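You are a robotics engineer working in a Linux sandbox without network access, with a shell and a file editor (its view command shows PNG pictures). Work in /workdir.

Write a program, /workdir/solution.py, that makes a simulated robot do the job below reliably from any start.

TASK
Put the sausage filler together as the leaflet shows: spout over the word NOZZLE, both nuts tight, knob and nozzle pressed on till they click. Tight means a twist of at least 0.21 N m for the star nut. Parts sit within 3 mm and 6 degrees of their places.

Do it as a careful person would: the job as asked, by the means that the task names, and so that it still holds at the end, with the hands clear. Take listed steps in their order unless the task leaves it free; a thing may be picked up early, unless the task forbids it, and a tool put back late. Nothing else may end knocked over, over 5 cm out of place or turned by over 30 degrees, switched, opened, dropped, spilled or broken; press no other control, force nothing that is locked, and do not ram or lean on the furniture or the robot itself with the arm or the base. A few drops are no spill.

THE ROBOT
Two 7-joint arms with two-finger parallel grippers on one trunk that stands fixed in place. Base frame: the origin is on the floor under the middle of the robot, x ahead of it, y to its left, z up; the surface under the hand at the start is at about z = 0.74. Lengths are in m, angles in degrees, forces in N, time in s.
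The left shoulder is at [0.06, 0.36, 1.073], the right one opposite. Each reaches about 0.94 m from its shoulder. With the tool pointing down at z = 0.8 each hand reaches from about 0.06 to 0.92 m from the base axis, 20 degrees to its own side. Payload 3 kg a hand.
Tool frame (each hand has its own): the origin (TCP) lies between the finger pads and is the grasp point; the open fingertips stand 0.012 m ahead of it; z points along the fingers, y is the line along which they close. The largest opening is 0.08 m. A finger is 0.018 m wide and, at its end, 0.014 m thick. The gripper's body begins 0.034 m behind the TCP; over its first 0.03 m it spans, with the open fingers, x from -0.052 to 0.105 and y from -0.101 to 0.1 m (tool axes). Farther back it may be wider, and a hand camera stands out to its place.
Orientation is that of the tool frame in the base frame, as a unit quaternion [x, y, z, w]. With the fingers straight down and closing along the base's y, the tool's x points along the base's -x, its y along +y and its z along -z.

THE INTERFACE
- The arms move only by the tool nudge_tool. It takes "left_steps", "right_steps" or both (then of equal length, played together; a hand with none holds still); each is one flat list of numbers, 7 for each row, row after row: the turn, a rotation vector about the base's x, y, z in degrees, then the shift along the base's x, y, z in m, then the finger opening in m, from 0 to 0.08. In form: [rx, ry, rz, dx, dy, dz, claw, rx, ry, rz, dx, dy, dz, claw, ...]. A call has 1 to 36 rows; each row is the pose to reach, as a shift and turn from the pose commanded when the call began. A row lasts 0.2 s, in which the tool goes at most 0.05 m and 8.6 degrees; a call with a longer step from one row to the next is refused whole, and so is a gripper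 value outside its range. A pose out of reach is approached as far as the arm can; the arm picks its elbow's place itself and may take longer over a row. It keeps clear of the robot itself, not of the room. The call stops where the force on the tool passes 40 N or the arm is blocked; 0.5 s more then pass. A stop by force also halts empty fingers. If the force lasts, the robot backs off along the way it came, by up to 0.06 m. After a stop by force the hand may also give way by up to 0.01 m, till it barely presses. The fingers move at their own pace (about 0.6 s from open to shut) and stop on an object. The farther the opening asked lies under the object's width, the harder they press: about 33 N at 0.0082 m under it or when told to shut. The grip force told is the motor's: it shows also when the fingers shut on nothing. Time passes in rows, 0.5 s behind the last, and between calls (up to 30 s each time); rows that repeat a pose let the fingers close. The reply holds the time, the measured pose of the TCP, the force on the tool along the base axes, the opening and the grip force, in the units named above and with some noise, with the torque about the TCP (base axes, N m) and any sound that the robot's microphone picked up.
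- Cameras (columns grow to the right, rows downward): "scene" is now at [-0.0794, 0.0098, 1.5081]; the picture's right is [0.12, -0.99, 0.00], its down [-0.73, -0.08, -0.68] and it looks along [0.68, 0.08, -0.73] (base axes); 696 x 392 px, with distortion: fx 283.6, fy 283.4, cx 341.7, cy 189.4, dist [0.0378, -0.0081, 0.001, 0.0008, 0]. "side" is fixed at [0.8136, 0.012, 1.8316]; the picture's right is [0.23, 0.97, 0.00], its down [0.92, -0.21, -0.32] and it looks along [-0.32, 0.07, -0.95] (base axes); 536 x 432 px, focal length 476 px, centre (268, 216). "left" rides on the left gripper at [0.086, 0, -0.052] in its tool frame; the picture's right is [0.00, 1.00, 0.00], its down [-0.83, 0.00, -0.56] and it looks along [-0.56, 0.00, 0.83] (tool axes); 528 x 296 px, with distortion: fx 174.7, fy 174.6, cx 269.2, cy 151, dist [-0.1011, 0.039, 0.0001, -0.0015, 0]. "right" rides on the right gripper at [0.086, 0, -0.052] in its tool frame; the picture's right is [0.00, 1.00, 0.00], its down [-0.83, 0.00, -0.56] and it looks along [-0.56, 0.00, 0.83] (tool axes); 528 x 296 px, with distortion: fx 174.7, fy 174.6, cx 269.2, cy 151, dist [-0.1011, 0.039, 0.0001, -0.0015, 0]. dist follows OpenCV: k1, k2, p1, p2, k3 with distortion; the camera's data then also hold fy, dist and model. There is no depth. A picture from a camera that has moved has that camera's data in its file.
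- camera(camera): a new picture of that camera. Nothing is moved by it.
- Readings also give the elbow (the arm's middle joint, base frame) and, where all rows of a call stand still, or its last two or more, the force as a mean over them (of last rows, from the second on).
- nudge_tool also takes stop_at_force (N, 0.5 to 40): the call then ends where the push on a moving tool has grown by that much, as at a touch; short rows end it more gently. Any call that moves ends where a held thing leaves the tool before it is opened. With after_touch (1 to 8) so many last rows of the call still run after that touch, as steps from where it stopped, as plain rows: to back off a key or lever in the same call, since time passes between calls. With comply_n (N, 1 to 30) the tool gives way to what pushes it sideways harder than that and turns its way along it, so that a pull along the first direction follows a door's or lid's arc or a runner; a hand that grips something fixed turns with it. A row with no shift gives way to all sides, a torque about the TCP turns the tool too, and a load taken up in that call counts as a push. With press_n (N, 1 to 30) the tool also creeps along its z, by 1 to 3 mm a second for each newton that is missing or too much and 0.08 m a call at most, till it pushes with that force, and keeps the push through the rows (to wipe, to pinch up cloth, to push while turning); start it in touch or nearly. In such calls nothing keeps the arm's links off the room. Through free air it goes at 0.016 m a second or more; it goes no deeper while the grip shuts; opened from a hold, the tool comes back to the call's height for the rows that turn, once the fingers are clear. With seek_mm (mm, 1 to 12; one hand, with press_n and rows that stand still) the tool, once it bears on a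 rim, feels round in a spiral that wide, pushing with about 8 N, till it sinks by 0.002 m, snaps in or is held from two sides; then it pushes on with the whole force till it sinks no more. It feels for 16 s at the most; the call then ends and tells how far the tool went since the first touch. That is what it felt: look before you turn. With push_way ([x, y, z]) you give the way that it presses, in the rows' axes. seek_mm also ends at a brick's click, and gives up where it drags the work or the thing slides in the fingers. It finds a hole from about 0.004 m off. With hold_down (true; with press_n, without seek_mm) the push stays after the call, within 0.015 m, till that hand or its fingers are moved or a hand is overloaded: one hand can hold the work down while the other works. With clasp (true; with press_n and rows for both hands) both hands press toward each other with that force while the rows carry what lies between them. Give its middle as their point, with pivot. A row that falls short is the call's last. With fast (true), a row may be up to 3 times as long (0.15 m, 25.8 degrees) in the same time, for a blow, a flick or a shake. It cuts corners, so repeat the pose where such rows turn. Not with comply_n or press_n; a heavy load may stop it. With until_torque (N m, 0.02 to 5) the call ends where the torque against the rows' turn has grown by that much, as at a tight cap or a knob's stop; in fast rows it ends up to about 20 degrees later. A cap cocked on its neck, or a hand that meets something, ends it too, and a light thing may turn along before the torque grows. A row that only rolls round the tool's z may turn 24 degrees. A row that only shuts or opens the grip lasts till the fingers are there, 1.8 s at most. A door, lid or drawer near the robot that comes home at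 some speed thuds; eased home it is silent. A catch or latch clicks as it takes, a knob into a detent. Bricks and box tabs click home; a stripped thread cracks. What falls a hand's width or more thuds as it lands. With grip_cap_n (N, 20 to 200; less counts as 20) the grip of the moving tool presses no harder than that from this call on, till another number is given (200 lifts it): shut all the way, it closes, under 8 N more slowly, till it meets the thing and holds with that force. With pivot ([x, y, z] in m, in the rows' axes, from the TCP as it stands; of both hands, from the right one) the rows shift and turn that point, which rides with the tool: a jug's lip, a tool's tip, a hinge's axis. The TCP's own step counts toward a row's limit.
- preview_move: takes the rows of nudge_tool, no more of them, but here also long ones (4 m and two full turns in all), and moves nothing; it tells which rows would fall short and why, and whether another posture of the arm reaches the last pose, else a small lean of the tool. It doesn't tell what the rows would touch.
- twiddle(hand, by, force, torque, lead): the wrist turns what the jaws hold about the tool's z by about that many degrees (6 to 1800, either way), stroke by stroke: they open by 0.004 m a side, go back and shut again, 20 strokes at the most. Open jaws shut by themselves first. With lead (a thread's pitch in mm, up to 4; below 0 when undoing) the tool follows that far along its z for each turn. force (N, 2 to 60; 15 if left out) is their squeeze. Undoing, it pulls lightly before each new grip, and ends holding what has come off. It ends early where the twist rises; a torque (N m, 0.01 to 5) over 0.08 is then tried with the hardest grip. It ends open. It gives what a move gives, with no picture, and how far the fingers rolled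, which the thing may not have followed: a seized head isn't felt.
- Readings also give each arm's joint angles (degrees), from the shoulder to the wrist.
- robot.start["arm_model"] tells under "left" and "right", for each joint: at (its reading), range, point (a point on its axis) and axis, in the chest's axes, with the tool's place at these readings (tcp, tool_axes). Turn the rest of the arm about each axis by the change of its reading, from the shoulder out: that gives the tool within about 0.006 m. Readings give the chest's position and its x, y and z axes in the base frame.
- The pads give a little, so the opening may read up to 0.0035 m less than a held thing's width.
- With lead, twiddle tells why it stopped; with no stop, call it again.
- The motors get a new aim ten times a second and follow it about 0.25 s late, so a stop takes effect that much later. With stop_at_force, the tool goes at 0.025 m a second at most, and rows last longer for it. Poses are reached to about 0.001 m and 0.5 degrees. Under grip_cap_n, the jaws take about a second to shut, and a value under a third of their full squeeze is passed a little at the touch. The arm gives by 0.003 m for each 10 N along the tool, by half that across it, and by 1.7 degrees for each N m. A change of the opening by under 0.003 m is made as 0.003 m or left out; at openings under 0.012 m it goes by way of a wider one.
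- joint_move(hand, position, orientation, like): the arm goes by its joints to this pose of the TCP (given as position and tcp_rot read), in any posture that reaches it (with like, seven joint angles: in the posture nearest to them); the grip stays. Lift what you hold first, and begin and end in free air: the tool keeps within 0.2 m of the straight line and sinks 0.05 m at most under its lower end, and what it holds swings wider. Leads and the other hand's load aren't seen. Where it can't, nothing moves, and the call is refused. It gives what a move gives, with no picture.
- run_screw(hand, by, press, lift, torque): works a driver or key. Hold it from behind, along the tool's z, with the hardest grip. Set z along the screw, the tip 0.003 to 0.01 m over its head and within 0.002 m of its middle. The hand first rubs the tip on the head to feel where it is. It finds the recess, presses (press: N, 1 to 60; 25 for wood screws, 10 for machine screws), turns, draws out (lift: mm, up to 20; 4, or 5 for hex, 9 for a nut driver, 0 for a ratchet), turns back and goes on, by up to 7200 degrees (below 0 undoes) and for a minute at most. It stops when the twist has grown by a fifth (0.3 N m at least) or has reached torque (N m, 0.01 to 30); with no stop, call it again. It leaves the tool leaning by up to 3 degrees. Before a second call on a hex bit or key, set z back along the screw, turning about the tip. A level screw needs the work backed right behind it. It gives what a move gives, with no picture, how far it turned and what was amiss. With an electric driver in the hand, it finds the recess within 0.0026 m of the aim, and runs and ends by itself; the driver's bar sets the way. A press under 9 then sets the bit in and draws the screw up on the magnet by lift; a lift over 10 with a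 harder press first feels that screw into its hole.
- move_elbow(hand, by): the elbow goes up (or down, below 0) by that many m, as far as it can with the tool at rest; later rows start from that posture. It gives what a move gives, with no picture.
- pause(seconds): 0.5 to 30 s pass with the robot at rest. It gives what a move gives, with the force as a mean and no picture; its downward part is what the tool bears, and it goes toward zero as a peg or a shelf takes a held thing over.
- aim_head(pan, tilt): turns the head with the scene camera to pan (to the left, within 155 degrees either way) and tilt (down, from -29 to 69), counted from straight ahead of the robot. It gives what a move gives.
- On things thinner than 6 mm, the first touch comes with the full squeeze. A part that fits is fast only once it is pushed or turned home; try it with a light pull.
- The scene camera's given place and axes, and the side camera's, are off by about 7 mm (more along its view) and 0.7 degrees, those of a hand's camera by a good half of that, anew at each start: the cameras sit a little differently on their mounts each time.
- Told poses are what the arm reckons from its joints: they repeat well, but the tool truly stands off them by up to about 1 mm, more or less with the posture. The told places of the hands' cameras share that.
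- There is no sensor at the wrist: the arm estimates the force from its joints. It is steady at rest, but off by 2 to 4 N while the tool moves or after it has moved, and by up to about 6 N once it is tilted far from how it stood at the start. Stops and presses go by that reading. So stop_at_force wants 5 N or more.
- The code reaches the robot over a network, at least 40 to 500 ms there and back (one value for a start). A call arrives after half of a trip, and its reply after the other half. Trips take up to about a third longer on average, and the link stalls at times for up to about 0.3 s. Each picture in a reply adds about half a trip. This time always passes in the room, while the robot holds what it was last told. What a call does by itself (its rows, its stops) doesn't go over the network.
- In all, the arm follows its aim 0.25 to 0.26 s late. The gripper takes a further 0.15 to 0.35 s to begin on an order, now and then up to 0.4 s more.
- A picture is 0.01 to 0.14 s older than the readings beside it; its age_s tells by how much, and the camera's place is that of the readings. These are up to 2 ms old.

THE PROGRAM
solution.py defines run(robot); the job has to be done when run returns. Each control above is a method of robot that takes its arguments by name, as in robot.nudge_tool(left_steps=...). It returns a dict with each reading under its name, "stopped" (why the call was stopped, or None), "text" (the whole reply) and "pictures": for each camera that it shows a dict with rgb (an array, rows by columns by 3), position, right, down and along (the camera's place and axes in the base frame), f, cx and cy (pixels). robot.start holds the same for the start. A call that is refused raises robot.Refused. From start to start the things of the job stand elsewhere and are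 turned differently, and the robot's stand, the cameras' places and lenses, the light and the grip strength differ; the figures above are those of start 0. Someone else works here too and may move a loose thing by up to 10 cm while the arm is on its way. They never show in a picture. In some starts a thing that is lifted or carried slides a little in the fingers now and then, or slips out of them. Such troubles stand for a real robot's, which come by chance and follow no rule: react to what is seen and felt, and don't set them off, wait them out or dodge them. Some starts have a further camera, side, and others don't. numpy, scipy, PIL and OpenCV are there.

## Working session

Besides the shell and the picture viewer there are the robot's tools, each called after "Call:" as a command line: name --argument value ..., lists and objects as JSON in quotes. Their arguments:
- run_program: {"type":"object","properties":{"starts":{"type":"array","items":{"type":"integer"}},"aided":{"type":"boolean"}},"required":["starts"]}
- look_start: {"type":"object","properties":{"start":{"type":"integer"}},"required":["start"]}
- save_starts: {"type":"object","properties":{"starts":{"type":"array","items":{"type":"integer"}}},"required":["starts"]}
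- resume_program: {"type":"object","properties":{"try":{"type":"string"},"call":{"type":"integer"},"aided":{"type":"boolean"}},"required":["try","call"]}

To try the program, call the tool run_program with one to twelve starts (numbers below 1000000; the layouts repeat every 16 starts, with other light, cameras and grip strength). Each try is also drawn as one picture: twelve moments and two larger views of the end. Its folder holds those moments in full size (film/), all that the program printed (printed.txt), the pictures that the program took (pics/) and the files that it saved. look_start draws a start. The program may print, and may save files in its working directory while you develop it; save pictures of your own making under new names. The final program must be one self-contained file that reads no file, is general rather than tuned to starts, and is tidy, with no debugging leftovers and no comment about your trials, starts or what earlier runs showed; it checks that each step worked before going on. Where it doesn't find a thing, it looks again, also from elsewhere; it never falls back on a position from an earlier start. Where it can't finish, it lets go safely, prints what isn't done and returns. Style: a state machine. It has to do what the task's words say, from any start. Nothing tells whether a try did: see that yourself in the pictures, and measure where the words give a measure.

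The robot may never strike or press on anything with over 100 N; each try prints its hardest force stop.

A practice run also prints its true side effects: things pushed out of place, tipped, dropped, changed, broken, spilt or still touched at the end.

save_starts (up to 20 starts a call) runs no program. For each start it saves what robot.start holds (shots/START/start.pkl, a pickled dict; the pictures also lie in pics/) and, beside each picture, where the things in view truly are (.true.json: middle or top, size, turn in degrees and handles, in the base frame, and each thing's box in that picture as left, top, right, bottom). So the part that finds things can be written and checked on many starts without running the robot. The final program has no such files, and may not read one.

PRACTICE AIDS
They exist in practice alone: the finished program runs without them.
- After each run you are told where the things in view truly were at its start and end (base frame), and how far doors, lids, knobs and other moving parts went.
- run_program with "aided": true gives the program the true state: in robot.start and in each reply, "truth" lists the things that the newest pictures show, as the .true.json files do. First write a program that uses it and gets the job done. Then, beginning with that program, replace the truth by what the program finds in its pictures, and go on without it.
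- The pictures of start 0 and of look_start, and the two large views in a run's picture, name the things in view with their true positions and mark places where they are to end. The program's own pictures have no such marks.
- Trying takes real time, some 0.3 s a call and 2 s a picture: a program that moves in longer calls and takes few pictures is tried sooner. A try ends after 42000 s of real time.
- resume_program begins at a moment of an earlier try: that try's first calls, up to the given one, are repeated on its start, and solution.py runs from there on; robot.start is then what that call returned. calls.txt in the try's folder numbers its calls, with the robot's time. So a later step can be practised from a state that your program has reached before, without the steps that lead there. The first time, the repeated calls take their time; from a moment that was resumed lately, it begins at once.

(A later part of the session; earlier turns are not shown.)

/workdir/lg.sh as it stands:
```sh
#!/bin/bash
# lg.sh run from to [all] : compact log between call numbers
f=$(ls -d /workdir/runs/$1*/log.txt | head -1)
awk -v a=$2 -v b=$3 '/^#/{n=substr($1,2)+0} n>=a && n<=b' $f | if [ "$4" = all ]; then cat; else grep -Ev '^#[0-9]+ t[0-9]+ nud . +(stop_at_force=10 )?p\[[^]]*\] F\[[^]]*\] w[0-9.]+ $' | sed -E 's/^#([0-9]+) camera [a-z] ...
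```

```bash
cd /workdir && export OMP_NUM_THREADS=1; grep -h " r \[ 0.62 -0.58\| r \[ 0.62  -0.58" runs/025_start3/joints.txt | head -8; grep -h " l \[0.62 0.58" runs/025_start3/joints.txt | head -5; cat src/15_parts.py; for k in 4 11; do grep "stock \(stand\|leaflet\|nozzle\)" runs/025_start$k/log.txt; python3 sm.py 025_start$k | cut -c1-900; done
```

```text
2 r [ 0.62 -0.58  1.07] [-10  10 -12 107   2  64 -23] [ 0.19 -0.4   1.37]
3 r [ 0.62 -0.58  1.07] [-10  10 -12 107   2  64 -23] [ 0.19 -0.4   1.37]
228 r [ 0.62  -0.581  1.07 ] [-29  10   8 107  -1  64 -21] [ 0.18 -0.41  1.37]
1 l [0.62 0.58 1.07] [ -5  10 -17 107   3  64 -24] [0.19 0.4  1.37]
72 l [0.62 0.58 1.07] [  0  10 -22 106   4  65 -24] [0.19 0.39 1.37]
153 l [0.62 0.58 1.07] [  1  10 -24 107   4  64 -24] [0.19 0.39 1.37]
554 l [0.62 0.58 1.07] [-22   9   0 107   0  64 -21] [0.18 0.41 1.37]
def lobes(count, depth):
    a = np.linspace(-np.pi, np.pi, 60, endpoint=False)
    r = 1 - depth * (1 - np.cos(count * a)) / 2
    return np.c_[r * np.cos(a), r * np.sin(a)]


ROD_Y = 55.0
PLATE_TOP = 14 * MM
BOWL = Lathe([(0, 0), (28, 0), (28, 29), (34.2, 32.4), (34.5, 47), (32.6, 47), (30.5, 42), (30.5, 33.5),
              (22.2, 33.5), (22.2, 31), (7.6, 13), (0, 13)], paint=True)
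SPOUT = Lathe([(6, 27), (10, 27), (10, 38), (8.5, 38), (8.5, 55.5), (6, 55.5)], frame=at_mm(0, 0, 18.5, turn(EY, -90)))
SHAPES = {
    "stand": Shape([Lathe(ring(0, 54.8, 3, 14.3), rounded(55, 90, 14), paint=True),
                    Lathe(ring(29.8, 35.2, 14, 19))]
                   + [Lathe(ring(0, 3.9, 20, 188), frame=at_mm(0, y)) for y in (-ROD_Y, ROD_Y)], 3 * MM),
    "head": Shape([BOWL, SPOUT], 2 * MM),
    "bowl": Shape([BOWL], 4 * MM),
    "spout": Shape([SPOUT]),
    "ring": Shape([Lathe(ring(22.6, 30, 0, 5))], 2 * MM),
    "barrel": Shape([Lathe(ring(26.7, 29.9, 0, 105))], 3 * MM),
    "plunger": Shape([Lathe(ring(0, 26, 0.5, 15), paint=True), Lathe(ring(0, 4.9, 15, 167))], 2 * MM),
    "rod": Shape([Lathe(ring(0, 4.9, 15, 167))], 2 * MM),
    "bar": Shape([Lathe(ring(0, 18, 0, 12), rounded(18, 70, 7))]
                 + [Lathe(ring(0, r, 11.9, 12), frame=at_mm(0, y), solid=False)
                    for y, r in ((-ROD_Y, 5), (0, 10.5), (ROD_Y, 5))], 2 * MM),
    "bush": Shape([Lathe([(5.4, 0), (9.7, 0), (9.9, 10), (14, 10), (14, 20), (5.4, 20)])], 1.2 * MM),
    "nut": Shape([Lathe([(0, 8), (14.5, 8), (16.7, 10), (16.7, 20.3), (15, 22), (0, 22)], lobes(5, 0.18), paint=True),
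                  Lathe(ring(4, 8, 0, 8))], 1.2 * MM),
    "knob": Shape([Lathe([(5, 0), (12, 0), (12, 7), (20.3, 14.5), (22, 18.5), (22, 22.5), (20.5, 25.8), (17, 28), (11, 29.5), (0, 30), (0, 15),
                          (5, 15)])]),
    "nozzle": Shape([Lathe([(9.2, 0), (13, 0), (13, 19.4), (8.3, 43), (6.8, 85.2), (5.1, 85.2), (6, 43), (9.2, 20)])]),
    "holder": Shape([Lathe(ring(13.4, 20.7, 0, 12))]),
    "ring rests": Shape([Lathe(ring(0, 35, 0, 8), rounded(35, 3, 0.5), at_mm(0, y)) for y in (-12, 12)], 2 * MM),
    "bar rests": Shape([Lathe(ring(0, 32, 0, 14), rounded(32, 3, 0.5), at_mm(0, y)) for y in (-42, 42)], 2 * MM),
    "board": Shape([Lathe(ring(0, 160, -12, 0), rounded(160, 430, 14))], 8 * MM),
    "leaflet": Shape([Lathe(ring(0, 100, -210, 210), [(0.965, -0.88), (0, 1.77), (-0.965, -0.88)],
                            at_mm(0, 0, 88, turn(EX, 90)))], 8 * MM),
}

# How each loose part looks: its tone (see tones_of), the tone's spread, and the tilts at which it can rest.
Looks = namedtuple("Looks", "tone spread rests")
LOOKS = {
    "stand": Looks((-0.2, 0.85, -0.03), (0.4, 0.3, 0.15), (0,)),
    "bar": Looks((-0.28, 0.74, 0.0), (0.35, 0.2, 0.12), (0,)),
    "ring": Looks((-0.08, 0.57, -0.57), (0.3, 0.14, 0.17), (0,)),
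    "head": Looks((0.0, 0.05, -0.06), (0.4, 0.08, 0.1), (0, 85, 180)),
    "barrel": Looks((-0.6, 0.06, -0.07), (0.4, 0.14, 0.17), (0, 90)),
    "plunger": Looks((0.3, 0.06, -0.11), (0.25, 0.08, 0.11), (0, 98)),
    "nozzle": Looks((0.45, 0.05, -0.09), (0.22, 0.08, 0.09), (95, 105, 0)),
    "holder": Looks((-0.15, 0.02, 0.0), (0.35, 0.07, 0.07), (0,)),
    "knob": Looks((0.0, 0.28, -0.39), (0.3, 0.1, 0.14), (0, 60, 130, 180)),
    "bush": Looks((-0.23, 0.25, -0.82), (0.5, 0.13, 0.33), (0, 65, 90, 180)),
    "nut": Looks((-0.6, 0.08, -0.04), (0.35, 0.15, 0.16), (0, 60, 90, 180)),
}
LYING = {"barrel": 90.0, "nozzle": 95.5}
PERIOD = {"head": 360.0, "bar": 180.0, "nut": 72.0}


  stock stand True [645.1 -20.2 753.8] ax[0. 0. 1.] yaw0.1
  stock leaflet True [892.2  55.2 742.9] ax[ 0. -0.  1.] yaw1.6
  stock nozzle False [ 784.6 -106.3  756.7] ax[-0.141  0.985 -0.096] yaw98.1
025_start4 SEARCH:nozzle SHOVE:nozzle SEARCH:nozzle SHOVE:nozzle | 0:head/l room35 L(0.29 z-0.4 yaw0.7) PINCH SEARCH:nozzle | 1:ring/l room40 !!the ring slipped out of the fingers RECOVER L(0.12 z13.1) SEARCH:ring GIVE_UP
  stock stand True [495.   30.1 753. ] ax[0. 0. 1.] yaw-0.0
  stock leaflet True [764.   77.  742.1] ax[0.001 0.    1.   ] yaw2.7
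  stock nozzle False [664.3 -98.3 755.9] ax[-0.244  0.965 -0.096] yaw104.2
025_start11 SEARCH:nozzle SHOVE:nozzle SEARCH:nozzle SHOVE:nozzle | 0:head/l room24 L(0.34 z-0.7 yaw1.3) PINCH SEARCH:nozzle | 1:ring/l room37 L(0.34 z0.6) | 2:barrel/l room38 L(0.29 z-0.3) | 3:plunger/l room50 lean15 L(0.40 z-0.1) | 4:bar/r room50 seek L(0.25 z0.4) | 5:bush/l/relay room40 lean20 SET_DOWN SEARCH:bush | 5:bush/l room21 L(0.27 z0.4) | 6:nut/r room28 seek L(0.32 z5.6) SCREW | 7:nut/r room50 L(0.33 z7.7) SCREW | 8:knob/r room34 <snap> L(0.36 z-0.3) SHOVE:nozzle SEARCH:nozzle | 9:nozzle/r/relay room13 lean15 SET_DOWN SEARCH:nozzle | 9:nozzle/l room38 lean30 seek <snap> L(0.42 z0.9) REVIEW L(0.39 z0.1) L(0.40 z-0.5) L(0.37 z-0.6) L(0.47 z0.1)
```

```bash
cd /workdir && grep -n "== " runs/025_start11/log.txt | head -20; ./lg.sh 025_start11 36 112 | head -120
```

```text
1:== SURVEY step0 
46:== PLAN step0 after call 29
47:== SEARCH step0 nozzle
57:== PLAN step0 after call 37
58:== SHOVE step0 nozzle
74:== PLAN step0 after call 49
75:== SEARCH step0 nozzle
84:== PLAN step0 after call 56
85:== SHOVE step0 nozzle
92:== PLAN step0 after call 60
93:== PICK step0 head left direct=True cost5.3 room24 lean0 w5
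112:== AIM step0 head
136:== INSERT step0 head
149:== CHECK step0 head
158:== PINCH step0 head
169:== PLAN step1 after call 108
170:== SEARCH step1 nozzle
181:== PLAN step1 after call 117
182:== PICK step1 ring left direct=True cost7.8 room37 lean0 w7
200:== AIM step1 ring
[15] closely nozzle True 0.46 [662.8 -97.8 755.9] ax[-0.243 0.965 -0.096] yaw104.1 err[-1. 0. 1.] tilt96/95
== PLAN step0 after call 37
== SHOVE step0 nozzle
[16] follow nozzle [0.62, 0.62] [662.4 -98.5 755.9] ax[-0.226 0.969 -0.096] yaw103.1 err[-0. -0. 1.] tilt95/95
[17] follow nozzle [0.56, 0.59] [662.1 -98.4 755.9] ax[-0.226 0.969 -0.096] yaw103.1 err[-1. -0. 1.] tilt95/95
[18] follow nozzle [0.54, 0.55] [661.6 -98.4 755.9] ax[-0.226 0.969 -0.096] yaw103.1 err[-1. -0. 1.] tilt95/95
#45 t109 nud r sf=7.0 p[657.6 -110. 773.] F[-1.5, -0.5, 6.5] w0.0799 
#46 t115 nud r press_n=8.0 p[661.3 -164.9 772.6] F[-2.0, 5.8, 7.3] w0.08 
== PLAN step0 after call 49
== SEARCH step0 nozzle
[19]
[20]
[21] closely nozzle True 0.07 [670.2 -145.1 755.9] ax[-0.171 0.981 -0.096] yaw99.9 err[-1. 1. 1.] tilt96/95
== PLAN step0 after call 56
== SHOVE step0 nozzle
[22] follow nozzle [0.7, 0.7] [669.4 -145. 755.9] ax[-0.158 0.983 -0.096] yaw99.1 err[-1. 1. 1.] tilt95/95
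[23] follow nozzle [0.46, 0.61] [669.4 -145. 755.9] ax[-0.158 0.983 -0.096] yaw99.1 err[-1. 1. 1.] tilt95/95
== PLAN step0 after call 60
== PICK step0 head left direct=True cost5.3 room24 lean0 w5
[24] doubt nozzle err[-1. 1. 1.] tilt95/95
 follow head [0.52, 0.52] [509.8 249.6 753.] yaw-1.6 err[0. -0. 1.] tilt0/90 tyaw0.0
[25] follow head [0.45, 0.45] [509.7 249.4 753.] yaw-1.4 err[0. -0. 1.] tilt0/90 tyaw0.0
[26] follow head [0.4, 0.41] [509.2 249.2 752.9] yaw-2.0 err[-0. -0. 1.] tilt0/90 tyaw0.0
#70 t181 nud l sf=7.0 p[477. 250.5 800.3] F[-0.3, 1.2, -0.7] w0.024 
#72 t186 nud l sf=11 p[476.4 250.9 840.1] F[-0.8, 0.9, -3.6] w0.0048 
[27] load 0.44 [-1.1 32.1 48.2] ax[0.001 0.002 -1.] yaw91.8 err[-0. -1. 0.] tilt0/90 tyaw-1.0
== AIM step0 head
[28] load 0.47 [-0.3 31.7 48.2] ax[-0.009 0.004 -1.] yaw91.5 err[-0. -0. 0.] tilt1/90 tyaw3.0
 stand True [0.54, 0.53] [495.1 29.3 752.9] yaw-0.5 err[0. -1. 2.] tilt0/0 tyaw0.0
 stand True [0.54, 0.54] [495.2 29.3 752.9] yaw-0.5 err[0. -1. 2.] tilt0/0 tyaw0.0
 base [495.2 29.3 752.9] yaw-0.5
[29] load 0.46 [0.2 31.5 48.3] ax[-0.016 0.006 -1.] yaw90.9 err[-0. 0. 0.] tilt0/90 tyaw2.0
 stand True [0.5, 0.5] [494.6 29.7 752.9] yaw-0.3 err[-0. -0. 2.] tilt0/0 tyaw0.0
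 stand True [0.52, 0.52] [494.7 29.7 752.9] yaw-0.1 err[-0. -0. 2.] tilt0/0 tyaw0.0
 base [494.7 29.7 752.9] yaw-0.1
[30] load 0.45 [0.4 31.3 48.2] ax[-0.016 0.006 -1.] yaw90.4 err[-1. -0. -0.] tilt0/90 tyaw2.0
 stand True [0.48, 0.48] [494.5 29.7 752.9] yaw-0.1 err[-0. -0. 2.] tilt0/0 tyaw0.0
 stand True [0.51, 0.51] [494.7 29.7 752.8] yaw-0.1 err[-0. -0. 2.] tilt0/0 tyaw0.0
 base [494.7 29.7 752.8] yaw-0.1
== INSERT step0 head
#87 t208 nud l sf=7.0 p[463.7 30.4 824.2] F[-1.2, 1.8, -1.2] w0.0048 
#88 t210 nud l sf=7.0 p[462.9 30.3 816.4] F[-3.5, 1.7, -1.7] w0.0048 TOUCH
 left -0.2 [-0.5 0.2]
 left -0.2 [-0.5 0.2]
#89 t211 nud l press_n=8.0 p[462.9 30.1 816.1] F[-4.5, 2.9, 6.8] w0.0048 
[31] load 0.43 [-0.3 31.8 48.4] ax[-0.014 0.007 -1.] yaw91.0 err[-1. -1. -0.] tilt0/90 tyaw2.0
#93 t217 nud l sf=12 p[462.9 31. 860.8] F[0.0, 0.2, -2.1] w0.0178 
== CHECK step0 head
[32]
[33]
[34] stand True [0.52, 0.52] [494.6 29.9 752.9] yaw0.0 err[-0. -0. 2.] tilt0/0 tyaw0.0
 locate head 0.34 off [0.6 0.1 -0.7] ax[0.001 -0.018 1.] yaw1.3 3
 check PINCH err[-0. -0. 1.] tilt0/90 tyaw2.0
== PINCH step0 head
== PLAN step1 after call 108
== SEARCH step1 nozzle
```

```bash
cd /workdir && export OMP_NUM_THREADS=1; for d in runs/025_start*; do for n in $(grep " joi " $d/log.txt | sed -E 's/^#([0-9]+).*/\1/'); do grep "^$((n-1)) \|^$n " $d/joints.txt | cut -c1-75 | tr '\n' ' '; echo; done; done | head -24; ./lg.sh 025_start4 29 66 all | cut -c1-170
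```

```text
582 r [ 0.62  -0.581  1.07 ] [ 101  -19 -117  106  -18   66   -9] [ 0.16 -0 583 r [ 0.62  -0.581  1.07 ] [  5  10 -28 107   6  64 -25] [ 0.19 -0.39  1. 
630 l [0.621 0.58  1.07 ] [  98  -22 -112  106  -22   68   -7] [0.16 0.5  1 631 l [0.621 0.58  1.07 ] [-46  11  27 106  -5  64 -18] [0.18 0.43 1.37] 
555 l [0.62 0.58 1.07] [-85  79 107 100 -75 105  20] [0.17 0.66 1.16] 556 l [0.62 0.58 1.07] [-50  11  31 106  -6  65 -17] [0.18 0.43 1.37] 
631 l [0.62  0.581 1.07 ] [  97  -23 -111  106  -23   68   -6] [0.16 0.5  1 632 l [0.62  0.582 1.071] [-48  11  28 106  -6  65 -18] [0.18 0.43 1.37] 
#29 camera right [12]
 stock stand True [645.1 -20.2 753.8] yaw0.1
 stock leaflet True [892.2 55.2 742.9] yaw1.6
 stock bar rests True [670.7 -299.3 753.8] yaw0.1
 stock ring rests True [494.4 199.2 753.8] yaw0.0
 stock holder True [495.6 -219.4 753.8] yaw-0.5
 stock bar True [670.7 -299.3 767.8] yaw0.1
 stock ring True [494.4 199.2 761.8] yaw1.5
 stock head True [659.7 199.4 753.8] yaw-2.5
 stock barrel True [710.5 297.5 753.8] yaw-1.9
 stock plunger True [583.1 352.2 753.8] yaw-0.2
 stock nozzle False [784.6 -106.3 756.7] ax[-0.141 0.985 -0.096] yaw98.1
 stock knob True [486.8 -26.8 753.8] yaw1.1
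 stock bush True [588.5 -295.2 753.8] yaw-0.7
 stock nut True [721.3 -266.4 753.8] yaw46.9
 stock nut True [572.6 -419.2 753.8] yaw61.3
== PLAN step0 after call 29
== SEARCH step0 nozzle
#30 t75 nud r p[739.6 -88.3 948.1] F[1.0, -0.8, -0.5] w0.0798 
#31 t76 nud r p[739.1 -88.1 921.1] F[0.3, 0.5, 0.6] w0.0798 
#32 camera right [13]
#33 t80 nud r p[739.4 -42.1 919.7] F[0.4, -0.5, 0.2] w0.0798 
#34 camera right [14]
#35 t88 nud r p[750.1 -49. 965.6] F[2.4, -0.1, 2.0] w0.0798 
#36 t90 nud r p[752.2 -50.1 949.6] F[1.7, -0.5, 2.7] w0.0798 
#37 t92 nud r p[752.2 -51.1 923.3] F[1.3, -0.2, 1.3] w0.0798 
#38 camera right [15]
 closely nozzle True 0.5 [785.5 -105.3 756.7] ax[-0.154 0.983 -0.096] yaw98.9 err[-0. 1. 2.] tilt96/95
== PLAN step0 after call 38
== SHOVE step0 nozzle
#39 t109 nud r p[768.9 -102.4 950.9] F[-0.1, 0.3, 0.3] w0.0447 
#40 camera right [16]
 follow nozzle [0.64, 0.64] [785.6 -106.2 756.7] ax[-0.162 0.982 -0.096] yaw99.3 err[-0. -0. 2.] tilt96/95
#41 t112 nud r p[768. -102.3 829.2] F[-0.3, 1.0, 2.3] w0.0447 
#42 camera right [17]
 follow nozzle [0.68, 0.69] [785.7 -105.8 756.7] ax[-0.157 0.983 -0.096] yaw99.1 err[0. 0. 2.] tilt96/95
#43 t114 nud r p[769.5 -102.9 794.5] F[0.5, 0.4, 1.3] w0.0447 
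#44 camera right [18]
 follow nozzle [0.67, 0.67] [785.8 -105.6 756.7] ax[-0.157 0.983 -0.096] yaw99.0 err[0. 0. 2.] tilt96/95
#45 t116 nud r sf=10 p[768.1 -101.7 789.7] F[0.3, -0.2, 1.3] w0.0447 
#46 t118 nud r sf=10 p[769.4 -102.5 789.8] F[0.4, 0.3, 1.8] w0.0447 
#47 t121 nud r sf=7.0 p[768.7 -102.5 767.1] F[-0.8, -0.3, 5.3] w0.0447 
#48 t128 nud r press_n=8.0 p[771.6 -157.2 767.] F[-3.7, 2.5, 10.1] w0.0452 
#49 t129 nud r p[771.5 -160. 767.7] F[0.1, 0.8, 0.5] w0.0447 
#50 t131 nud r p[772.4 -157.1 772.9] F[0.7, -0.1, 0.8] w0.0447 
#51 t133 nud r p[771.9 -156.5 832.7] F[-0.6, 0.3, 1.0] w0.0447 
== PLAN step0 after call 51
== SEARCH step0 nozzle
#52 t140 nud r p[741.5 -135.4 922.5] F[0.2, -0.3, 0.9] w0.0798 
#53 t142 nud r p[741.7 -134.6 920.5] F[1.1, -0.4, 1.1] w0.0798 
#54 camera right [19]
#55 t146 nud r p[742.6 -89.6 920.] F[0.7, 0.3, -0.1] w0.0798 
#56 camera right [20]
#57 t153 nud r p[753.2 -95.9 965.5] F[0.7, -0.4, 2.1] w0.0798 
#58 t155 nud r p[755.6 -97.3 923.2] F[1.0, 0.2, 2.8] w0.0798 
#59 camera right [21]
 closely nozzle True 0.06 [790.5 -125.7 756.7] ax[-0.32 0.942 -0.096] yaw108.8 err[-0. 0. 2.] tilt96/95
== PLAN step0 after call 59
== SHOVE step0 nozzle
#60 t174 nud r p[771.1 -135.3 955.2] F[0.4, 0.4, 0.5] w0.0798 
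#61 t175 nud r p[771.9 -138.3 950.9] F[-0.4, 0.7, 1.0] w0.0798 
#62 camera right [22]
 follow nozzle [0.79, 0.79] [789.8 -126.2 756.7] ax[-0.313 0.945 -0.096] yaw108.3 err[-1. 0. 2.] tilt96/95
#63 t178 nud r p[771.1 -138.7 835.5] F[0.9, 0.9, 0.5] w0.0798 
#64 camera right [23]
 follow nozzle [0.54, 0.68] [789. -126.4 756.7] ax[-0.305 0.948 -0.096] yaw107.8 err[-1. -0. 2.] tilt96/95
#65 t181 nud r p[770.5 -139. 800.6] F[0.9, 0.6, 1.0] w0.0798 
#66 camera right [24]
 follow nozzle [0.61, 0.62] [788.2 -126. 756.7] ax[-0.313 0.945 -0.096] yaw108.3 err[-2. 0. 2.] tilt96/95
```

View /workdir/runs/025_start4/pics/000_scene.png

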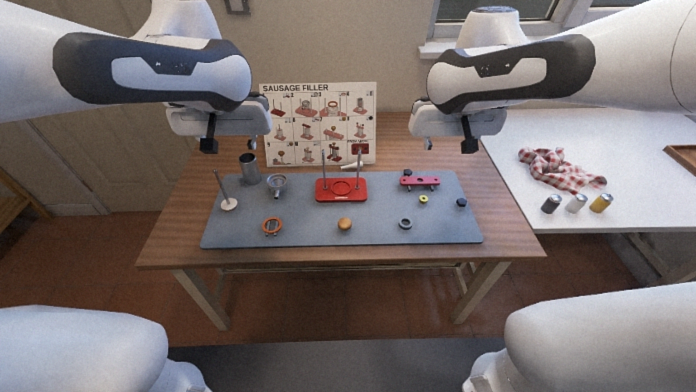

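```bash
cd /workdir && python3 sm.py 025_start8 | cut -c1-1200; python3 sm.py 025_start3 | cut -c1-1400; python3 sm.py 025_start12 | cut -c1-1200; grep -n "passed its limit" runs/025_start8/log.txt | cut -c1-220
```

```text
025_start8 SEARCH:head SEARCH:barrel SEARCH:bar SEARCH:nozzle | 0:head/l room50 L(0.27 z0.7 yaw-0.1) PINCH | 1:ring/l room31 L(0.23 z6.) | 2:barrel/l room50 L(0.24 z-0.5) | 3:plunger/l room50 lean15 L(0.33 z1.4) | 4:bar/r room44 !!the stand isn't where it was RECOVER SET_DOWN SEARCH:stand SEARCH:bar | 4:bar/r room32 L(0.25 z-0.3) | 5:bush/l room42 L(0.31 z1.4) | 6:nut/r room50 L(0.37 z6.3) SCREW | 7:nut/r room50 L(0.36 z5.6) SCREW | 8:knob/r room14 <snap> L(0.29 z0.1) | 9:nozzle/r room5 lean30 SEARCH:nozzle | 9:nozzle/r/relay room35 SET_DOWN SEARCH:nozzle | 9:nozzle/l room50 lean27 <snap> FORCE#625 L(0.42 z1.) REVIEW L(0.30 z-0.3) L(0.41 z-0.) L(0.31 z-0.1) L(0.41 z0.2)
025_start3 SEARCH:nozzle | 0:head/l room50 L(0.27 z-0.8 yaw0.5) PINCH | 1:ring/l room50 L(0.33 z-0.) | 2:barrel/l room50 L(0.28 z-0.4) | 3:plunger/l room50 lean15 L(0.47 z-0.) | 4:bar/r room50 !!the stand isn't where it was RECOVER SET_DOWN SEARCH:stand SEARCH:bar | 4:bar/r room26 oor#277 oor#278 !!the right hand can't reach that far RECOVER oor#279 SET_DOWN SEARCH:bar | 4:bar/l room19 L(0.22 z0.4) | 5:bush/r room27 L(0.25 z0.7) | 6:nut/r room50 seek L(0.31 z5.4) SCREW | 7:nut/l room24 L(0.37 z6.5) SCREW | 8:knob/r room45 <snap> L(0.39 z-0.4) | 9:nozzle/r/relay room18 SET_DOWN <thud> !!the nozzle slipped out of the fingers RECOVER SEARCH:nozzle | 9:nozzle/r room29 lean30 <snap> L(0.47 z0.7) REVIEW L(0.42 z-0.2) L(0.40 z0.2) L(0.34 z-0.4) L(0.43 z0.3)
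025_start12 SEARCH:bar SEARCH:nozzle | 0:head/l room50 L(0.33 z-0.6 yaw0.2) PINCH | 1:ring/l room23 L(0.40 z0.9) | 2:barrel/l room50 L(0.29 z-0.6) | 3:plunger/l room50 L(0.41 z-0.3) | 4:bar/r room9 L(0.24 z-1.) | 5:bush/l room48 SEARCH:bush | 5:bush/l room17 L(0.29 z1.) | 6:nut/r room18 seek L(0.37 z6.) SCREW | 7:nut/l room28 seek L(0.37 z6.5) SCREW | 8:knob/r room19 <snap> L(0.38 z-0.4) | 9:nozzle/r/relay room5 SET_DOWN SEARCH:nozzle | 9:nozzle/l room37 lean30 oor#518 oor#519 seek <snap> L(0.48 z1.1) REVIEW L(0.40 z0.3) L(0.44 z0.) L(0.37 z-0.3) L(0.54 z-0.2)
1009:#625 t1382 nud l  p[486.7  29.1 790.3] F[-3.6, 1.2, -1.8] w0.0378 stopped in row 1 (right hand): the force on the tool passed its limit at 46 N (the readings are from after the stop); the commanded pose is now the m
```

```bash
cd /workdir && ./lg.sh 025_start8 606 634 all | cut -c1-260; echo; ./lg.sh 025_start3 270 284 all | cut -c1-200;  grep "^27[0-9] " runs/025_start3/joints.txt
```

```text
#606 t1351 nud r p[547. 29.8 1041.8] F[-1.4, -1.5, -0.9] w0.0 
#607 t1352 nud r p[547.3 28.5 1024.] F[-1.8, 0.5, 0.5] w0.0 
#608 t1357 nud r sf=7.0 p[547.6 29.2 1003.2] F[-2.0, 1.5, -1.2] w0.0 TOUCH
#609 t1360 nud r press_n=29.0 hold_down=True p[548.1 30.2 1002.9] F[-8.3, -3.7, 30.7] w0.0 
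#610 t1361 nud l sf=10 p[454.1 30.1 840.3] F[1.2, 1.2, -0.1] w0.0248 
#611 t1362 nud l sf=10 p[454.8 31.3 840.6] F[1.2, 1.0, 0.5] w0.0248 
#612 camera left [188]
 load 0.52 [-16.3 -0.2 10.3] ax[0.922 0.008 -0.387] yaw-179.4 err[-2. -1. 0.] tilt90/90
 stand True [0.46, 0.46] [545.6 29.3 752.6] ax[0.001 0.001 1.] yaw0.3 err[1. -1. 2.] tilt0/0 tyaw0.0
 stand True [0.46, 0.46] [545.6 29.3 752.7] ax[0.001 0.001 1.] yaw0.2 err[1. -1. 2.] tilt0/0 tyaw0.0
 base [545.6 28.1 768.7] ax[0.001 0.001 1.] yaw-0.1
#613 t1367 nud l sf=10 p[460.6 29. 790.4] F[0.9, 0.5, 0.5] w0.0248 
#614 t1368 nud l sf=10 p[460.5 29.7 790.1] F[0.5, 0.1, -0.1] w0.0248 
#615 camera left [189]
 load 0.50 [-16.1 -0.2 10.3] ax[0.922 0.008 -0.388] yaw-179.4 err[-2. -1. 1.] tilt90/90
 stand True [0.41, 0.41] [547.7 29.7 752.8] ax[0.001 0.001 1.] yaw-0.4 err[3. -0. 2.] tilt0/0 tyaw0.0
 stand True [0.43, 0.43] [545.6 29.4 752.8] ax[0.001 0.001 1.] yaw0.2 err[1. -0. 2.] tilt0/0 tyaw0.0
 base [545.6 28.2 768.8] ax[0.001 0.001 1.] yaw-0.1
#616 t1370 nud l sf=10 p[466.6 29. 790.6] F[0.6, 0.2, -0.3] w0.0248 
#617 t1371 nud l sf=10 p[465.9 29.9 791.3] F[0.9, 0.2, -0.5] w0.0248 
#618 camera left [190]
 load 0.49 [-16.1 -0.2 10.3] ax[0.922 0.008 -0.388] yaw-179.5 err[-2. -1. 1.] tilt90/90
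 stand True [0.41, 0.4] [547.7 29.9 752.9] ax[0.001 0.001 1.] yaw-0.4 err[3. -0. 2.] tilt0/0 tyaw0.0
 stand True [0.41, 0.41] [545.6 29.6 753.] ax[0.001 0.001 1.] yaw0.1 err[1. -0. 2.] tilt0/0 tyaw0.0
 base [545.5 28.4 769.] ax[0.001 0.001 1.] yaw-0.2
== INSERT step9 nozzle
#619 t1374 nud l sf=10 p[467.6 29. 790.5] F[0.5, 0.9, -0.5] w0.0248 
#620 t1375 nud l sf=10 p[467.8 29.8 790.9] F[0.0, 1.2, -0.7] w0.0248 
#621 t1378 nud l sf=7.0 p[475.9 29.6 789.9] F[2.7, 1.5, -2.8] w0.0248 TOUCH
 left 10.6 [-0.8 0.3]
 left 10.6 [-0.8 0.3]
#622 t1379 nud l press_n=28.0 p[484.7 29.7 789.4] F[-19.6, 5.4, -1.4] w0.0248 heard: snap
#623 t1380 nud l p[484.9 29.7 789.3] F[-4.8, 2.5, -4.0] w0.0248 
#624 camera left [191]
 load 0.57 [-15.7 -0.2 10.4] ax[0.912 0.007 -0.411] yaw-179.5 err[-2. -1. 1.] tilt89/89
#625 t1382 nud l p[486.7 29.1 790.3] F[-3.6, 1.2, -1.8] w0.0378 the force on the tool passed its limit at 46 N ; the commanded pose is now the measured one
#626 t1384 nud l sf=12 p[469.1 29.7 831.2] F[1.4, 1.1, -0.4] w0.0378 
== CHECK step9 nozzle
#627 camera left [192]
#628 t1386 nud r p[549.4 30.1 1002.8] F[-2.3, 1.4, -0.3] w0.0 
#629 t1387 nud r p[548.7 30.2 1042.1] F[-0.6, -1.2, -3.0] w0.0 
#630 t1392 nud r p[621.2 -580.1 1069.9] F[-1.9, 1.7, -1.3] w0.0 
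#631 t1399 nud l p[620. 581.2 1070.3] F[0.2, -0.3, -0.6] w0.0378 
#632 t1404 joi l position=[0.62, 0.5812, 1.0703] orientation=[0.001, 1.0, -0.002, -0.002] like=[-30.0, 20.0, 15.0, 95.0, 0.0, 65.0, 0.0] p[620. 581.5 1070.6] F[0.1, 0.9, 1.1] w0.0378 
#633 t1409 nud r p[446.2 -10.2 954.9] F[-0.5, -0.1, -1.2] w0.08 
#634 camera right [193]

#270 t513 nud r sf=10 p[572.7 90.4 792.3] F[0.7, -0.5, -1.1] w0.055 
#271 t516 nud r sf=7.0 p[571.4 90.8 768.8] F[0.8, -0.7, -1.0] w0.055 
#272 t517 nud r p[571.3 90.8 768.7] F[1.2, -0.6, -1.0] w0.036 
#273 t520 nud r sf=11 p[571.4 90.7 808.7] F[-1.3, -1.3, -3.7] w0.036 
#274 camera right [85]
 load 0.67 [34.6 -0.2 17.2] ax[0.01 -0. -1.] yaw89.9 err[1. -1. -0.] tilt1/1
== AIM step4 bar
#275 t523 nud r p[645.8 16. 1005.9] F[0.5, -0.7, -4.3] w0.036 
#276 camera right [86]
 load 0.40 [19.6 -0.4 40.4] ax[0.551 0.005 -0.835] yaw90.4 err[2. 3. -4.] tilt33/36
 stand True [0.48, 0.48] [696.9 -18.4 752.3] yaw0.6 err[2. 2. 2.] tilt0/0 tyaw0.0
 stand True [0.47, 0.48] [697. -18.4 752.2] yaw0.6 err[2. 2. 2.] tilt0/0 tyaw0.0
 base [697. -18.4 752.2] yaw0.6
#277 t526 nud r p[688.4 18.7 1012.7] F[-0.7, -1.4, -4.4] w0.036 right hand out of reach, approached as far as the arm can: row 5 (row 5: the arm is stretched; short by 0.007 m and 4.0 degree
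#278 t527 nud r p[688.1 19.3 1011.8] F[-1.0, -1.2, -5.8] w0.036 right hand out of reach, approached as far as the arm can: row 1 (row 1: the arm is stretched; short by 0.006 m and 4.0 degree
!! SETBACK the right hand can't reach that far
== RECOVER step4 bar
#279 t529 nud r sf=15 p[686. 18.5 1025.6] F[-0.7, -0.6, -6.2] w0.036 right hand out of reach, approached as far as the arm can: row 4 (row 4: the arm is stretched; short by 0.006 m and 0.0 d
== SET_DOWN step4 bar
#280 t534 nud r p[535.5 93.3 835.9] F[-0.7, -2.4, -5.6] w0.036 
#281 camera right [87]
 load 0.66 [21.4 -0.1 37.6] ax[0.618 -0.001 -0.786] yaw90.0 err[1. -0. -1.] tilt5/4
#282 t536 nud r p[534.9 95.5 789.9] F[1.5, -1.2, -5.6] w0.036 
#283 camera right [88]
 load 0.63 [21.4 -0.1 37.6] ax[0.616 -0.002 -0.788] yaw89.9 err[1. 0. -1.] tilt0/1
#284 t540 nud r sf=6 p[535.2 95.6 768.5] F[0.2, -1.7, -6.4] w0.036 TOUCH
270 r [0.573 0.09  0.792] [ 21  48  23  93 -25  44  -5] [ 0.31 -0.23  1.23]
271 r [0.571 0.091 0.769] [ 22  51  22  93 -26  41  -4] [ 0.32 -0.22  1.21]
272 r [0.571 0.091 0.769] [ 22  51  22  93 -26  41  -4] [ 0.32 -0.22  1.21]
273 r [0.571 0.091 0.809] [ 21  46  24  95 -24  44  -5] [ 0.31 -0.23  1.24]
275 r [0.646 0.016 1.006] [  7  34  33  86 -20  67 -46] [ 0.29 -0.29  1.3 ]
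277 r [0.688 0.019 1.013] [ 33  64  17  27 -38 108 -54] [ 0.31 -0.16  1.14]
278 r [0.688 0.019 1.012] [ 34  64  16  28 -37 108 -54] [ 0.31 -0.16  1.14]
279 r [0.686 0.018 1.026] [ 36  64  11  26 -33 109 -55] [ 0.31 -0.16  1.14]
```

```bash
cd /workdir && ./lg.sh 025_start12 508 570 all | cut -c1-200;  grep "^51[6-9] \|^52[0-9] " runs/025_start12/joints.txt; tail -30 runs/025_start12/printed.txt
```

```text
#508 camera left [155]
 follow nozzle [0.53, 0.53] [506.8 -149.5 767.6] ax[-0.995 -0.011 -0.096] yaw-179.4 err[-2. -0. 0.] tilt95/95
#509 t1235 nud l sf=10 p[486.4 -150. 794.1] F[-0.5, 1.0, 1.9] w0.0448 
#510 t1238 nud l sf=7.0 p[486.1 -150.9 769.2] F[1.3, -1.3, 2.1] w0.0448 
#511 t1240 nud l p[486.1 -150.9 769.2] F[1.5, -1.4, 2.0] w0.0247 
#512 t1242 nud l sf=11 p[486.5 -150.1 809.] F[-0.5, 2.9, 0.0] w0.0247 
#513 camera left [156]
 load 0.56 [-16.4 0.2 12.4] ax[0.9 0.01 -0.435] yaw-179.8 err[-3. 0. 1.] tilt95/95
== AIM step9 nozzle
#514 t1246 nud l p[449.8 130.5 841.] F[-2.3, 0.8, 0.6] w0.0247 
#515 camera left [157]
 load 0.60 [-15.9 -0.1 12.3] ax[0.898 0.012 -0.44] yaw-179.7 err[-3. -0. 1.] tilt90/90
 stand True [0.51, 0.51] [541.2 137.5 752.2] ax[-0.001 0.001 1.] yaw2.6 err[1. 2. 2.] tilt0/0 tyaw2.0
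 stand True [0.51, 0.51] [541.2 137.5 752.3] ax[-0.001 0.001 1.] yaw2.5 err[1. 2. 2.] tilt0/0 tyaw2.0
 base [541.4 136.3 768.3] ax[-0.001 0.001 1.] yaw2.0
#516 t1253 nud r p[540.8 136.1 1027.5] F[-1.4, 0.0, 0.8] w0.0 
#517 t1254 nud r p[541.2 135.8 1023.3] F[-1.3, 0.1, 1.3] w0.0 
#518 t1258 nud r sf=7.0 p[540.4 135.7 1003.9] F[-1.9, 0.6, 1.2] w0.0 right hand out of reach, approached as far as the arm can: row 16 (row 16: the arm would meet the other arm; short by 0.0
#519 t1259 nud r press_n=29.0 hold_down=True p[540.4 135.7 1004.] F[-1.9, 0.6, 1.3] w0.0 right hand out of reach, approached as far as the arm can: row 1 (row 1: the arm would meet the robot
#520 t1263 nud l sf=10 p[450.6 130.8 840.6] F[-0.8, 1.7, 0.7] w0.0247 
#521 camera left [158]
 load 0.62 [-15.8 -0.2 12.3] ax[0.898 0.013 -0.44] yaw-179.7 err[-3. 0. 1.] tilt90/90
 stand True [0.5, 0.32] [541. 137.2 752.3] ax[-0.001 0.001 1.] yaw2.6 err[1. 1. 2.] tilt0/0 tyaw2.0
 stand True [0.52, 0.52] [541.1 137.3 752.3] ax[-0.001 0.001 1.] yaw2.6 err[1. 1. 2.] tilt0/0 tyaw2.0
 base [541.3 136.1 768.3] ax[-0.001 0.001 1.] yaw2.1
#522 t1267 nud l sf=10 p[456.2 131.8 790.8] F[-0.3, 1.3, 1.8] w0.0247 
#523 t1268 nud l sf=10 p[456.8 132.3 790.2] F[-1.5, 0.8, 1.3] w0.0247 
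#524 camera left [159]
 load 0.66 [-15.8 -0.2 12.2] ax[0.898 0.013 -0.44] yaw-179.6 err[-3. 0. 1.] tilt90/90
 stand True [0.52, 0.51] [542.3 136.4 752.6] ax[-0. 0.001 1.] yaw2.2 err[2. 1. 2.] tilt0/0 tyaw2.0
 stand True [0.53, 0.53] [540.5 137. 752.7] ax[-0.001 0.001 1.] yaw2.5 err[0. 1. 2.] tilt0/0 tyaw2.0
 base [540.7 135.7 768.7] ax[-0.001 0.001 1.] yaw2.0
#525 t1271 nud l sf=10 p[462.2 132.1 791.8] F[-1.8, 2.0, 2.1] w0.0247 
#526 t1272 nud l sf=10 p[463. 132.9 790.9] F[-0.4, 1.7, 0.8] w0.0247 
#527 camera left [160]
 load 0.66 [-15.8 -0.3 12.2] ax[0.898 0.014 -0.44] yaw-179.6 err[-3. -0. 1.] tilt90/91
 stand True [0.48, 0.46] [542.2 136.4 753.] ax[-0. 0.001 1.] yaw1.9 err[2. 0. 2.] tilt0/0 tyaw2.0
 stand True [0.52, 0.52] [539.9 136.8 753.1] ax[-0. 0.001 1.] yaw2.5 err[-0. 1. 3.] tilt0/0 tyaw2.0
 base [540.1 135.6 769.1] ax[-0.001 0.001 1.] yaw2.0
== INSERT step9 nozzle
#528 t1275 nud l sf=10 p[461.9 132.3 791.4] F[-1.0, 0.7, 0.8] w0.0247 
#529 t1276 nud l sf=10 p[462.8 132.1 791.6] F[-1.7, 0.9, 0.4] w0.0247 
#530 t1278 nud l sf=7.0 p[465.6 132.2 790.2] F[-3.1, 1.9, -1.1] w0.0247 TOUCH
 left 16.1 [-1.2 0.1]
#531 t1280 nud l press_n=8.0 seek_mm=4 p[472.9 132.9 789.9] F[-1.0, 2.1, 0.3] w0.0247 the left tool went since the first touch: [0.0058, 0.0005, -0.0004] | it sank and bears again, or is hel
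#532 t1282 nud l p[472.9 132.9 789.9] F[-0.7, 2.1, 0.7] w0.0247 
#533 camera left [161]
 load 0.65 [-15.7 -0.1 12.4] ax[0.894 0.01 -0.449] yaw-179.8 err[-3. 0. 2.] tilt89/89
 left 8.7 [-1.7 0.3]
 left 8.7 [-1.7 0.3]
#534 t1283 nud l press_n=28.0 p[478.8 133. 790.] F[-21.6, 6.1, 2.2] w0.0247 heard: snap
#535 t1285 nud l p[478.9 133. 789.9] F[-6.5, 2.0, 1.9] w0.0247 
#536 camera left [162]
 load 0.66 [-15.7 -0.2 12.4] ax[0.894 0.011 -0.447] yaw-179.8 err[-3. 0. 2.] tilt89/89
#537 t1287 nud l p[478.6 132.9 790.1] F[-0.8, -0.7, 1.7] w0.0376 
#538 t1290 nud l sf=12 p[462.3 131.8 830.5] F[-0.6, 1.3, 0.7] w0.0376 
== CHECK step9 nozzle
#539 camera left [163]
#540 t1291 nud r p[540.6 135.9 1002.9] F[-2.3, -1.1, 6.3] w0.0 
#541 t1293 nud r p[540.2 135.5 1039.9] F[-1.2, -0.6, -0.5] w0.0 
#542 t1294 nud r p[540.3 135.6 1043.1] F[-0.6, -0.4, -0.4] w0.0 
#543 t1299 nud r p[620. -580.5 1070.4] F[-0.8, -1.1, 0.5] w0.0 
#544 t1303 nud l p[423.3 154.9 955.5] F[-0.4, 0.2, 1.8] w0.0794 
#545 camera left [164]
#546 t1306 nud l p[424.7 110.2 954.] F[-2.4, 0.9, 1.4] w0.0794 
#547 camera left [165]
 stand True [0.48, 0.48] [539.8 137.2 752.8] ax[-0.001 0.001 1.] yaw2.5 err[-0. 1. 2.] tilt0/0 tyaw2.0
 locate nozzle 0.48 off [-1.2 -0.1 1.1] ax[0.009 -0.007 1.] yaw-0.3 3
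 check PLAN err[-1. 1. 2.] tilt90/89
== PLAN step10 after call 547
== REVIEW step10 nozzle
#548 t1312 nud l p[496.1 131.7 1009.9] F[-1.7, -0.5, 2.7] w0.0794 
#549 camera left [166]
#550 t1319 nud l p[484.5 114.4 1010.] F[0.2, 2.0, -1.8] w0.0794 
#551 t1320 nud l p[482.6 114.1 1005.4] F[1.0, 1.6, 2.2] w0.0794 
#552 camera left [167]
#553 t1325 nud l p[490.5 171. 1062.1] F[-1.4, 0.3, 1.0] w0.0794 
#554 camera left [168]
 stand True [0.55, 0.55] [539.2 137.2 752.4] ax[-0.001 0.001 1.] yaw2.8 err[-1. 1. 2.] tilt0/0 tyaw2.0
 locate nut 0.40 off [-0.6 -1.7 0.3] ax[0.018 -0.019 1.] yaw0.7 3
 locate nut 0.44 off [0.5 -0.3 0.] ax[0.014 0.012 1.] yaw2.1 3
 locate knob 0.37 off [0.6 0. -0.3] ax[-0.038 0.004 0.999] yaw-0.2 3
 locate nozzle 0.54 off [-1.1 0.3 -0.2] ax[0.016 -0.005 1.] yaw0.3 3
#555 t1333 nud l p[620.4 580. 1069.5] F[-3.2, 2.1, 1.1] w0.0794 
#556 t1337 joi l position=[0.6204, 0.58, 1.0695] orientation=[-0.002, 1.0, -0.001, -0.002] like=[-30.0, 20.0, 15.0, 95.0, 0.0, 65.0, 0.0] p[620.5 580.1 1069.9] F[-1.3, -0.3, 0.1] w0.0794 
516 r [0.541 0.136 1.028] [ 37  28  11  86  -6  66 -28] [ 0.23 -0.22  1.31]
517 r [0.541 0.136 1.023] [ 37  28  12  87  -6  65 -28] [ 0.23 -0.22  1.32]
518 r [0.54  0.136 1.004] [ 37  29  11  88  -6  64 -28] [ 0.23 -0.21  1.31]
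519 r [0.54  0.136 1.004] [ 37  29  11  88  -6  64 -28] [ 0.23 -0.21  1.31]
520 l [0.451 0.131 0.841] [ -60   78   82  151 -118   79  100] [0.29 0.59 1.13]
522 l [0.456 0.132 0.791] [ -57   80   74  148 -125   76  101] [0.3  0.58 1.11]
523 l [0.457 0.132 0.79 ] [ -57   79   74  148 -124   76  100] [0.3  0.58 1.11]
525 l [0.462 0.132 0.792] [ -57   80   74  147 -125   75  101] [0.3  0.58 1.11]
526 l [0.463 0.133 0.791] [ -57   80   74  147 -125   75  100] [0.3  0.58 1.11]
528 l [0.462 0.132 0.791] [ -57   80   74  147 -125   76  100] [0.3  0.58 1.11]
529 l [0.463 0.132 0.792] [ -56   80   74  147 -125   76  100] [0.3  0.58 1.11]
The sausage filler is put together.
```

```bash
cd /workdir && python3 sm.py 025_start2 | cut -c1-900; grep -n "== PLAN" runs/025_start2/log.txt | sed -n '8,16p'; ./lg.sh 025_start2 343 364 all | cut -c1-230;  awk '$1>=343 && $1<=364' runs/025_start2/joints.txt
```

```text
025_start2 SEARCH:bush SEARCH:nozzle | 0:head/l room50 seek L(0.29 z-1.1 yaw1.4) PINCH | 1:ring/l room36 L(0.34 z-0.6) | 2:barrel/l room19 L(0.24 z-0.5) | 3:plunger/l room50 lean15 L(0.41 z0.4) | 4:bar/r room27 !!the stand isn't where it was RECOVER SET_DOWN SEARCH:stand SEARCH:bar | 4:bar/r room36 L(0.23 z-0.4) | 5:bush/r/relay room6 SET_DOWN SEARCH:bush | 5:bush/l/relay room50 lean52 SET_DOWN oor#344 oor#345 !!the left hand can't reach that far RECOVER oor#346 SET_DOWN oor#353 !!the left hand can't reach that far RECOVER oor#354 oor#355 !!the left hand can't reach that far RECOVER oor#356 oor#357 !!the left hand can't reach that far RECOVER oor#358 oor#359 !!the left hand can't reach that far RECOVER oor#360 oor#361 !!the left hand can't reach that far RECOVER oor#362 oor#363 !!the left hand can't reach that far RECOVER oor#364 oor#365 !!the left hand can't reach that far RECOVER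 oor#3
384:== PLAN step4 after call 236
413:== PLAN step4 after call 262
422:== PLAN step4 after call 268
481:== PLAN step5 after call 301
512:== PLAN step5 after call 323
521:== PLAN step5 after call 329
554:== PLAN step5 after call 352
559:== PLAN step5 after call 354
564:== PLAN step5 after call 356
#343 camera left [109]
 load 0.65 [9.6 0.2 15.9] ax[-0.652 -0.008 -0.758] yaw-0.1 err[1. 0. -0.] tilt90/90
== SET_DOWN step5 bush
#344 t671 nud l p[350.4 40. 828.9] F[0.8, 0.0, -2.1] w0.0267 left hand out of reach, approached as far as the arm can: row 15 (row 15: joint 3, 6 at its end (1 is at the shoulder); short by 
#345 t672 nud l p[349.5 41. 828.4] F[-0.2, -0.4, -2.4] w0.0267 left hand out of reach, approached as far as the arm can: row 1 (row 1: joint 3, 6 at its end (1 is at the shoulder); short by 
!! SETBACK the left hand can't reach that far
== RECOVER step5 bush
#346 t674 nud l sf=15 p[348.4 41.8 849.1] F[-0.2, -0.2, -3.3] w0.0267 left hand out of reach, approached as far as the arm can: row 6 (row 6: joint 3, 6 at its end (1 is at the shoulder); sh
== SET_DOWN step5 bush
#347 t678 nud l p[329.5 -29.1 822.7] F[-1.5, 0.9, -3.1] w0.0267 
#348 t679 nud l p[328.8 -28.1 798.3] F[-1.2, 0.8, -2.3] w0.0267 
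#349 t683 nud l sf=6 p[330.5 -29.3 768.2] F[-1.8, 0.3, -1.6] w0.0267 TOUCH
#350 t684 nud l p[330.5 -29.2 769.] F[-2.1, 0.0, -2.4] w0.0267 
#351 t685 nud l p[330.5 -29.2 769.] F[-2.1, -0.1, -1.8] w0.0397 
#352 t688 nud l sf=12 p[330.2 -29. 813.8] F[-1.7, 0.8, -2.1] w0.0397 
== PLAN step5 after call 352
#353 t693 nud l p[509.3 348.2 977.5] F[-2.0, 0.5, -0.7] w0.0397 left hand out of reach, approached as far as the arm can: row 20 (row 20: joint 5, 6 at its end (1 is at the shoulder); short 
!! SETBACK the left hand can't reach that far
== RECOVER step5 bush
#354 t694 nud l sf=15 p[509.1 348. 982.7] F[-1.3, -0.3, -0.8] w0.0397 left hand out of reach, approached as far as the arm can: row 2 (row 2: joint 5, 6 at its end (1 is at the shoulder); sh
== PLAN step5 after call 354
#355 t695 nud l p[512.7 358.4 985.1] F[-0.4, -0.9, -1.4] w0.0397 left hand out of reach, approached as far as the arm can: row 3 (row 3: joint 5, 6 at its end (1 is at the shoulder); short b
!! SETBACK the left hand can't reach that far
== RECOVER step5 bush
#356 t696 nud l sf=15 p[512.5 358.4 992.1] F[-1.5, -0.5, -0.8] w0.0397 left hand out of reach, approached as far as the arm can: row 2 (row 2: joint 5, 6 at its end (1 is at the shoulder); s
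== PLAN step5 after call 356
#357 t698 nud l p[516.5 370.8 994.5] F[0.0, 0.2, -1.8] w0.0397 left hand out of reach, approached as far as the arm can: row 3 (row 3: joint 5, 6 at its end (1 is at the shoulder); short by 
!! SETBACK the left hand can't reach that far
== RECOVER step5 bush
#358 t698 nud l sf=15 p[516.3 370.4 995.6] F[0.2, 0.0, -1.8] w0.0397 left hand out of reach, approached as far as the arm can: row 1 (row 1: joint 5, 6 at its end (1 is at the shoulder); sho
== PLAN step5 after call 358
#359 t700 nud l p[517. 372.5 996.7] F[-1.1, 0.0, -0.8] w0.0397 left hand out of reach, approached as far as the arm can: row 3 (row 3: joint 5, 6 at its end (1 is at the shoulder); short by 
!! SETBACK the left hand can't reach that far
== RECOVER step5 bush
#360 t700 nud l sf=15 p[517.1 372.5 997.7] F[-1.4, 0.3, -1.3] w0.0397 left hand out of reach, approached as far as the arm can: row 1 (row 1: joint 5, 6 at its end (1 is at the shoulder); sh
== PLAN step5 after call 360
#361 t702 nud l p[518.7 375.3 998.9] F[-1.1, -0.4, -1.9] w0.0397 left hand out of reach, approached as far as the arm can: row 3 (row 3: joint 5, 6 at its end (1 is at the shoulder); short b
!! SETBACK the left hand can't reach that far
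== RECOVER step5 bush
#362 t703 nud l sf=15 p[518.7 375.6 1000.1] F[0.2, -0.7, -2.2] w0.0397 left hand out of reach, approached as far as the arm can: row 1 (row 1: joint 5, 6 at its end (1 is at the shoulder); s
== PLAN step5 after call 362
#363 t704 nud l p[519.2 378.2 1001.9] F[-1.1, 0.3, -0.7] w0.0397 left hand out of reach, approached as far as the arm can: row 3 (row 3: joint 5, 6 at its end (1 is at the shoulder); short b
!! SETBACK the left hand can't reach that far
== RECOVER step5 bush
#364 t705 nud l sf=15 p[519.3 378. 1002.7] F[-2.2, 0.8, -0.5] w0.0397 left hand out of reach, approached as far as the arm can: row 1 (row 1: joint 5, 6 at its end (1 is at the shoulder); sh
== PLAN step5 after call 364
344 l [0.35  0.04  0.829] [-136  -27  164  132 -115  -33   22] [0.23 0.23 1.32]
345 l [0.35  0.041 0.828] [-136  -27  164  132 -115  -33   22] [0.23 0.23 1.32]
346 l [0.348 0.042 0.849] [-136  -24  164  132 -119  -33   27] [0.22 0.24 1.33]
347 l [ 0.33  -0.029  0.823] [ -44  -74  105  124 -127  -24   39] [-0.11  0.09  1.14]
348 l [ 0.329 -0.028  0.798] [ -45  -76  108  123 -125  -23   39] [-0.1   0.08  1.13]
349 l [ 0.33  -0.029  0.768] [ -46  -79  110  121 -122  -22   40] [-0.1   0.08  1.1 ]
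350 l [ 0.33  -0.029  0.769] [ -46  -79  110  121 -122  -22   40] [-0.1   0.08  1.1 ]
351 l [ 0.33  -0.029  0.769] [ -46  -79  110  121 -122  -22   40] [-0.1   0.08  1.1 ]
352 l [ 0.33  -0.029  0.814] [ -44  -76  105  124 -124  -25   38] [-0.11  0.09  1.13]
353 l [0.509 0.348 0.978] [-125  -10  121  124 -163  -33   97] [0.17 0.32 1.38]
354 l [0.509 0.348 0.983] [-123   -9  120  124 -165  -33   98] [0.17 0.32 1.38]
355 l [0.513 0.358 0.985] [-124  -10  119  123 -163  -33   98] [0.17 0.33 1.38]
356 l [0.512 0.358 0.992] [-121   -8  116  124 -165  -33  100] [0.17 0.33 1.38]
357 l [0.516 0.371 0.994] [-134   -7  127  123 -163  -33   98] [0.17 0.34 1.38]
358 l [0.516 0.37  0.996] [-134   -6  126  123 -163  -33   98] [0.17 0.34 1.38]
359 l [0.517 0.372 0.997] [-134   -6  126  123 -164  -32   99] [0.16 0.35 1.38]
360 l [0.517 0.372 0.998] [-133   -6  126  123 -164  -33   99] [0.16 0.35 1.38]
361 l [0.519 0.375 0.999] [-134   -6  126  123 -163  -33   99] [0.17 0.35 1.38]
362 l [0.519 0.376 1.   ] [-133   -6  125  123 -164  -33  100] [0.16 0.35 1.38]
363 l [0.519 0.378 1.002] [-133   -6  125  123 -164  -33  100] [0.16 0.35 1.38]
364 l [0.519 0.378 1.003] [-133   -6  125  123 -164  -33  100] [0.16 0.35 1.38]
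```

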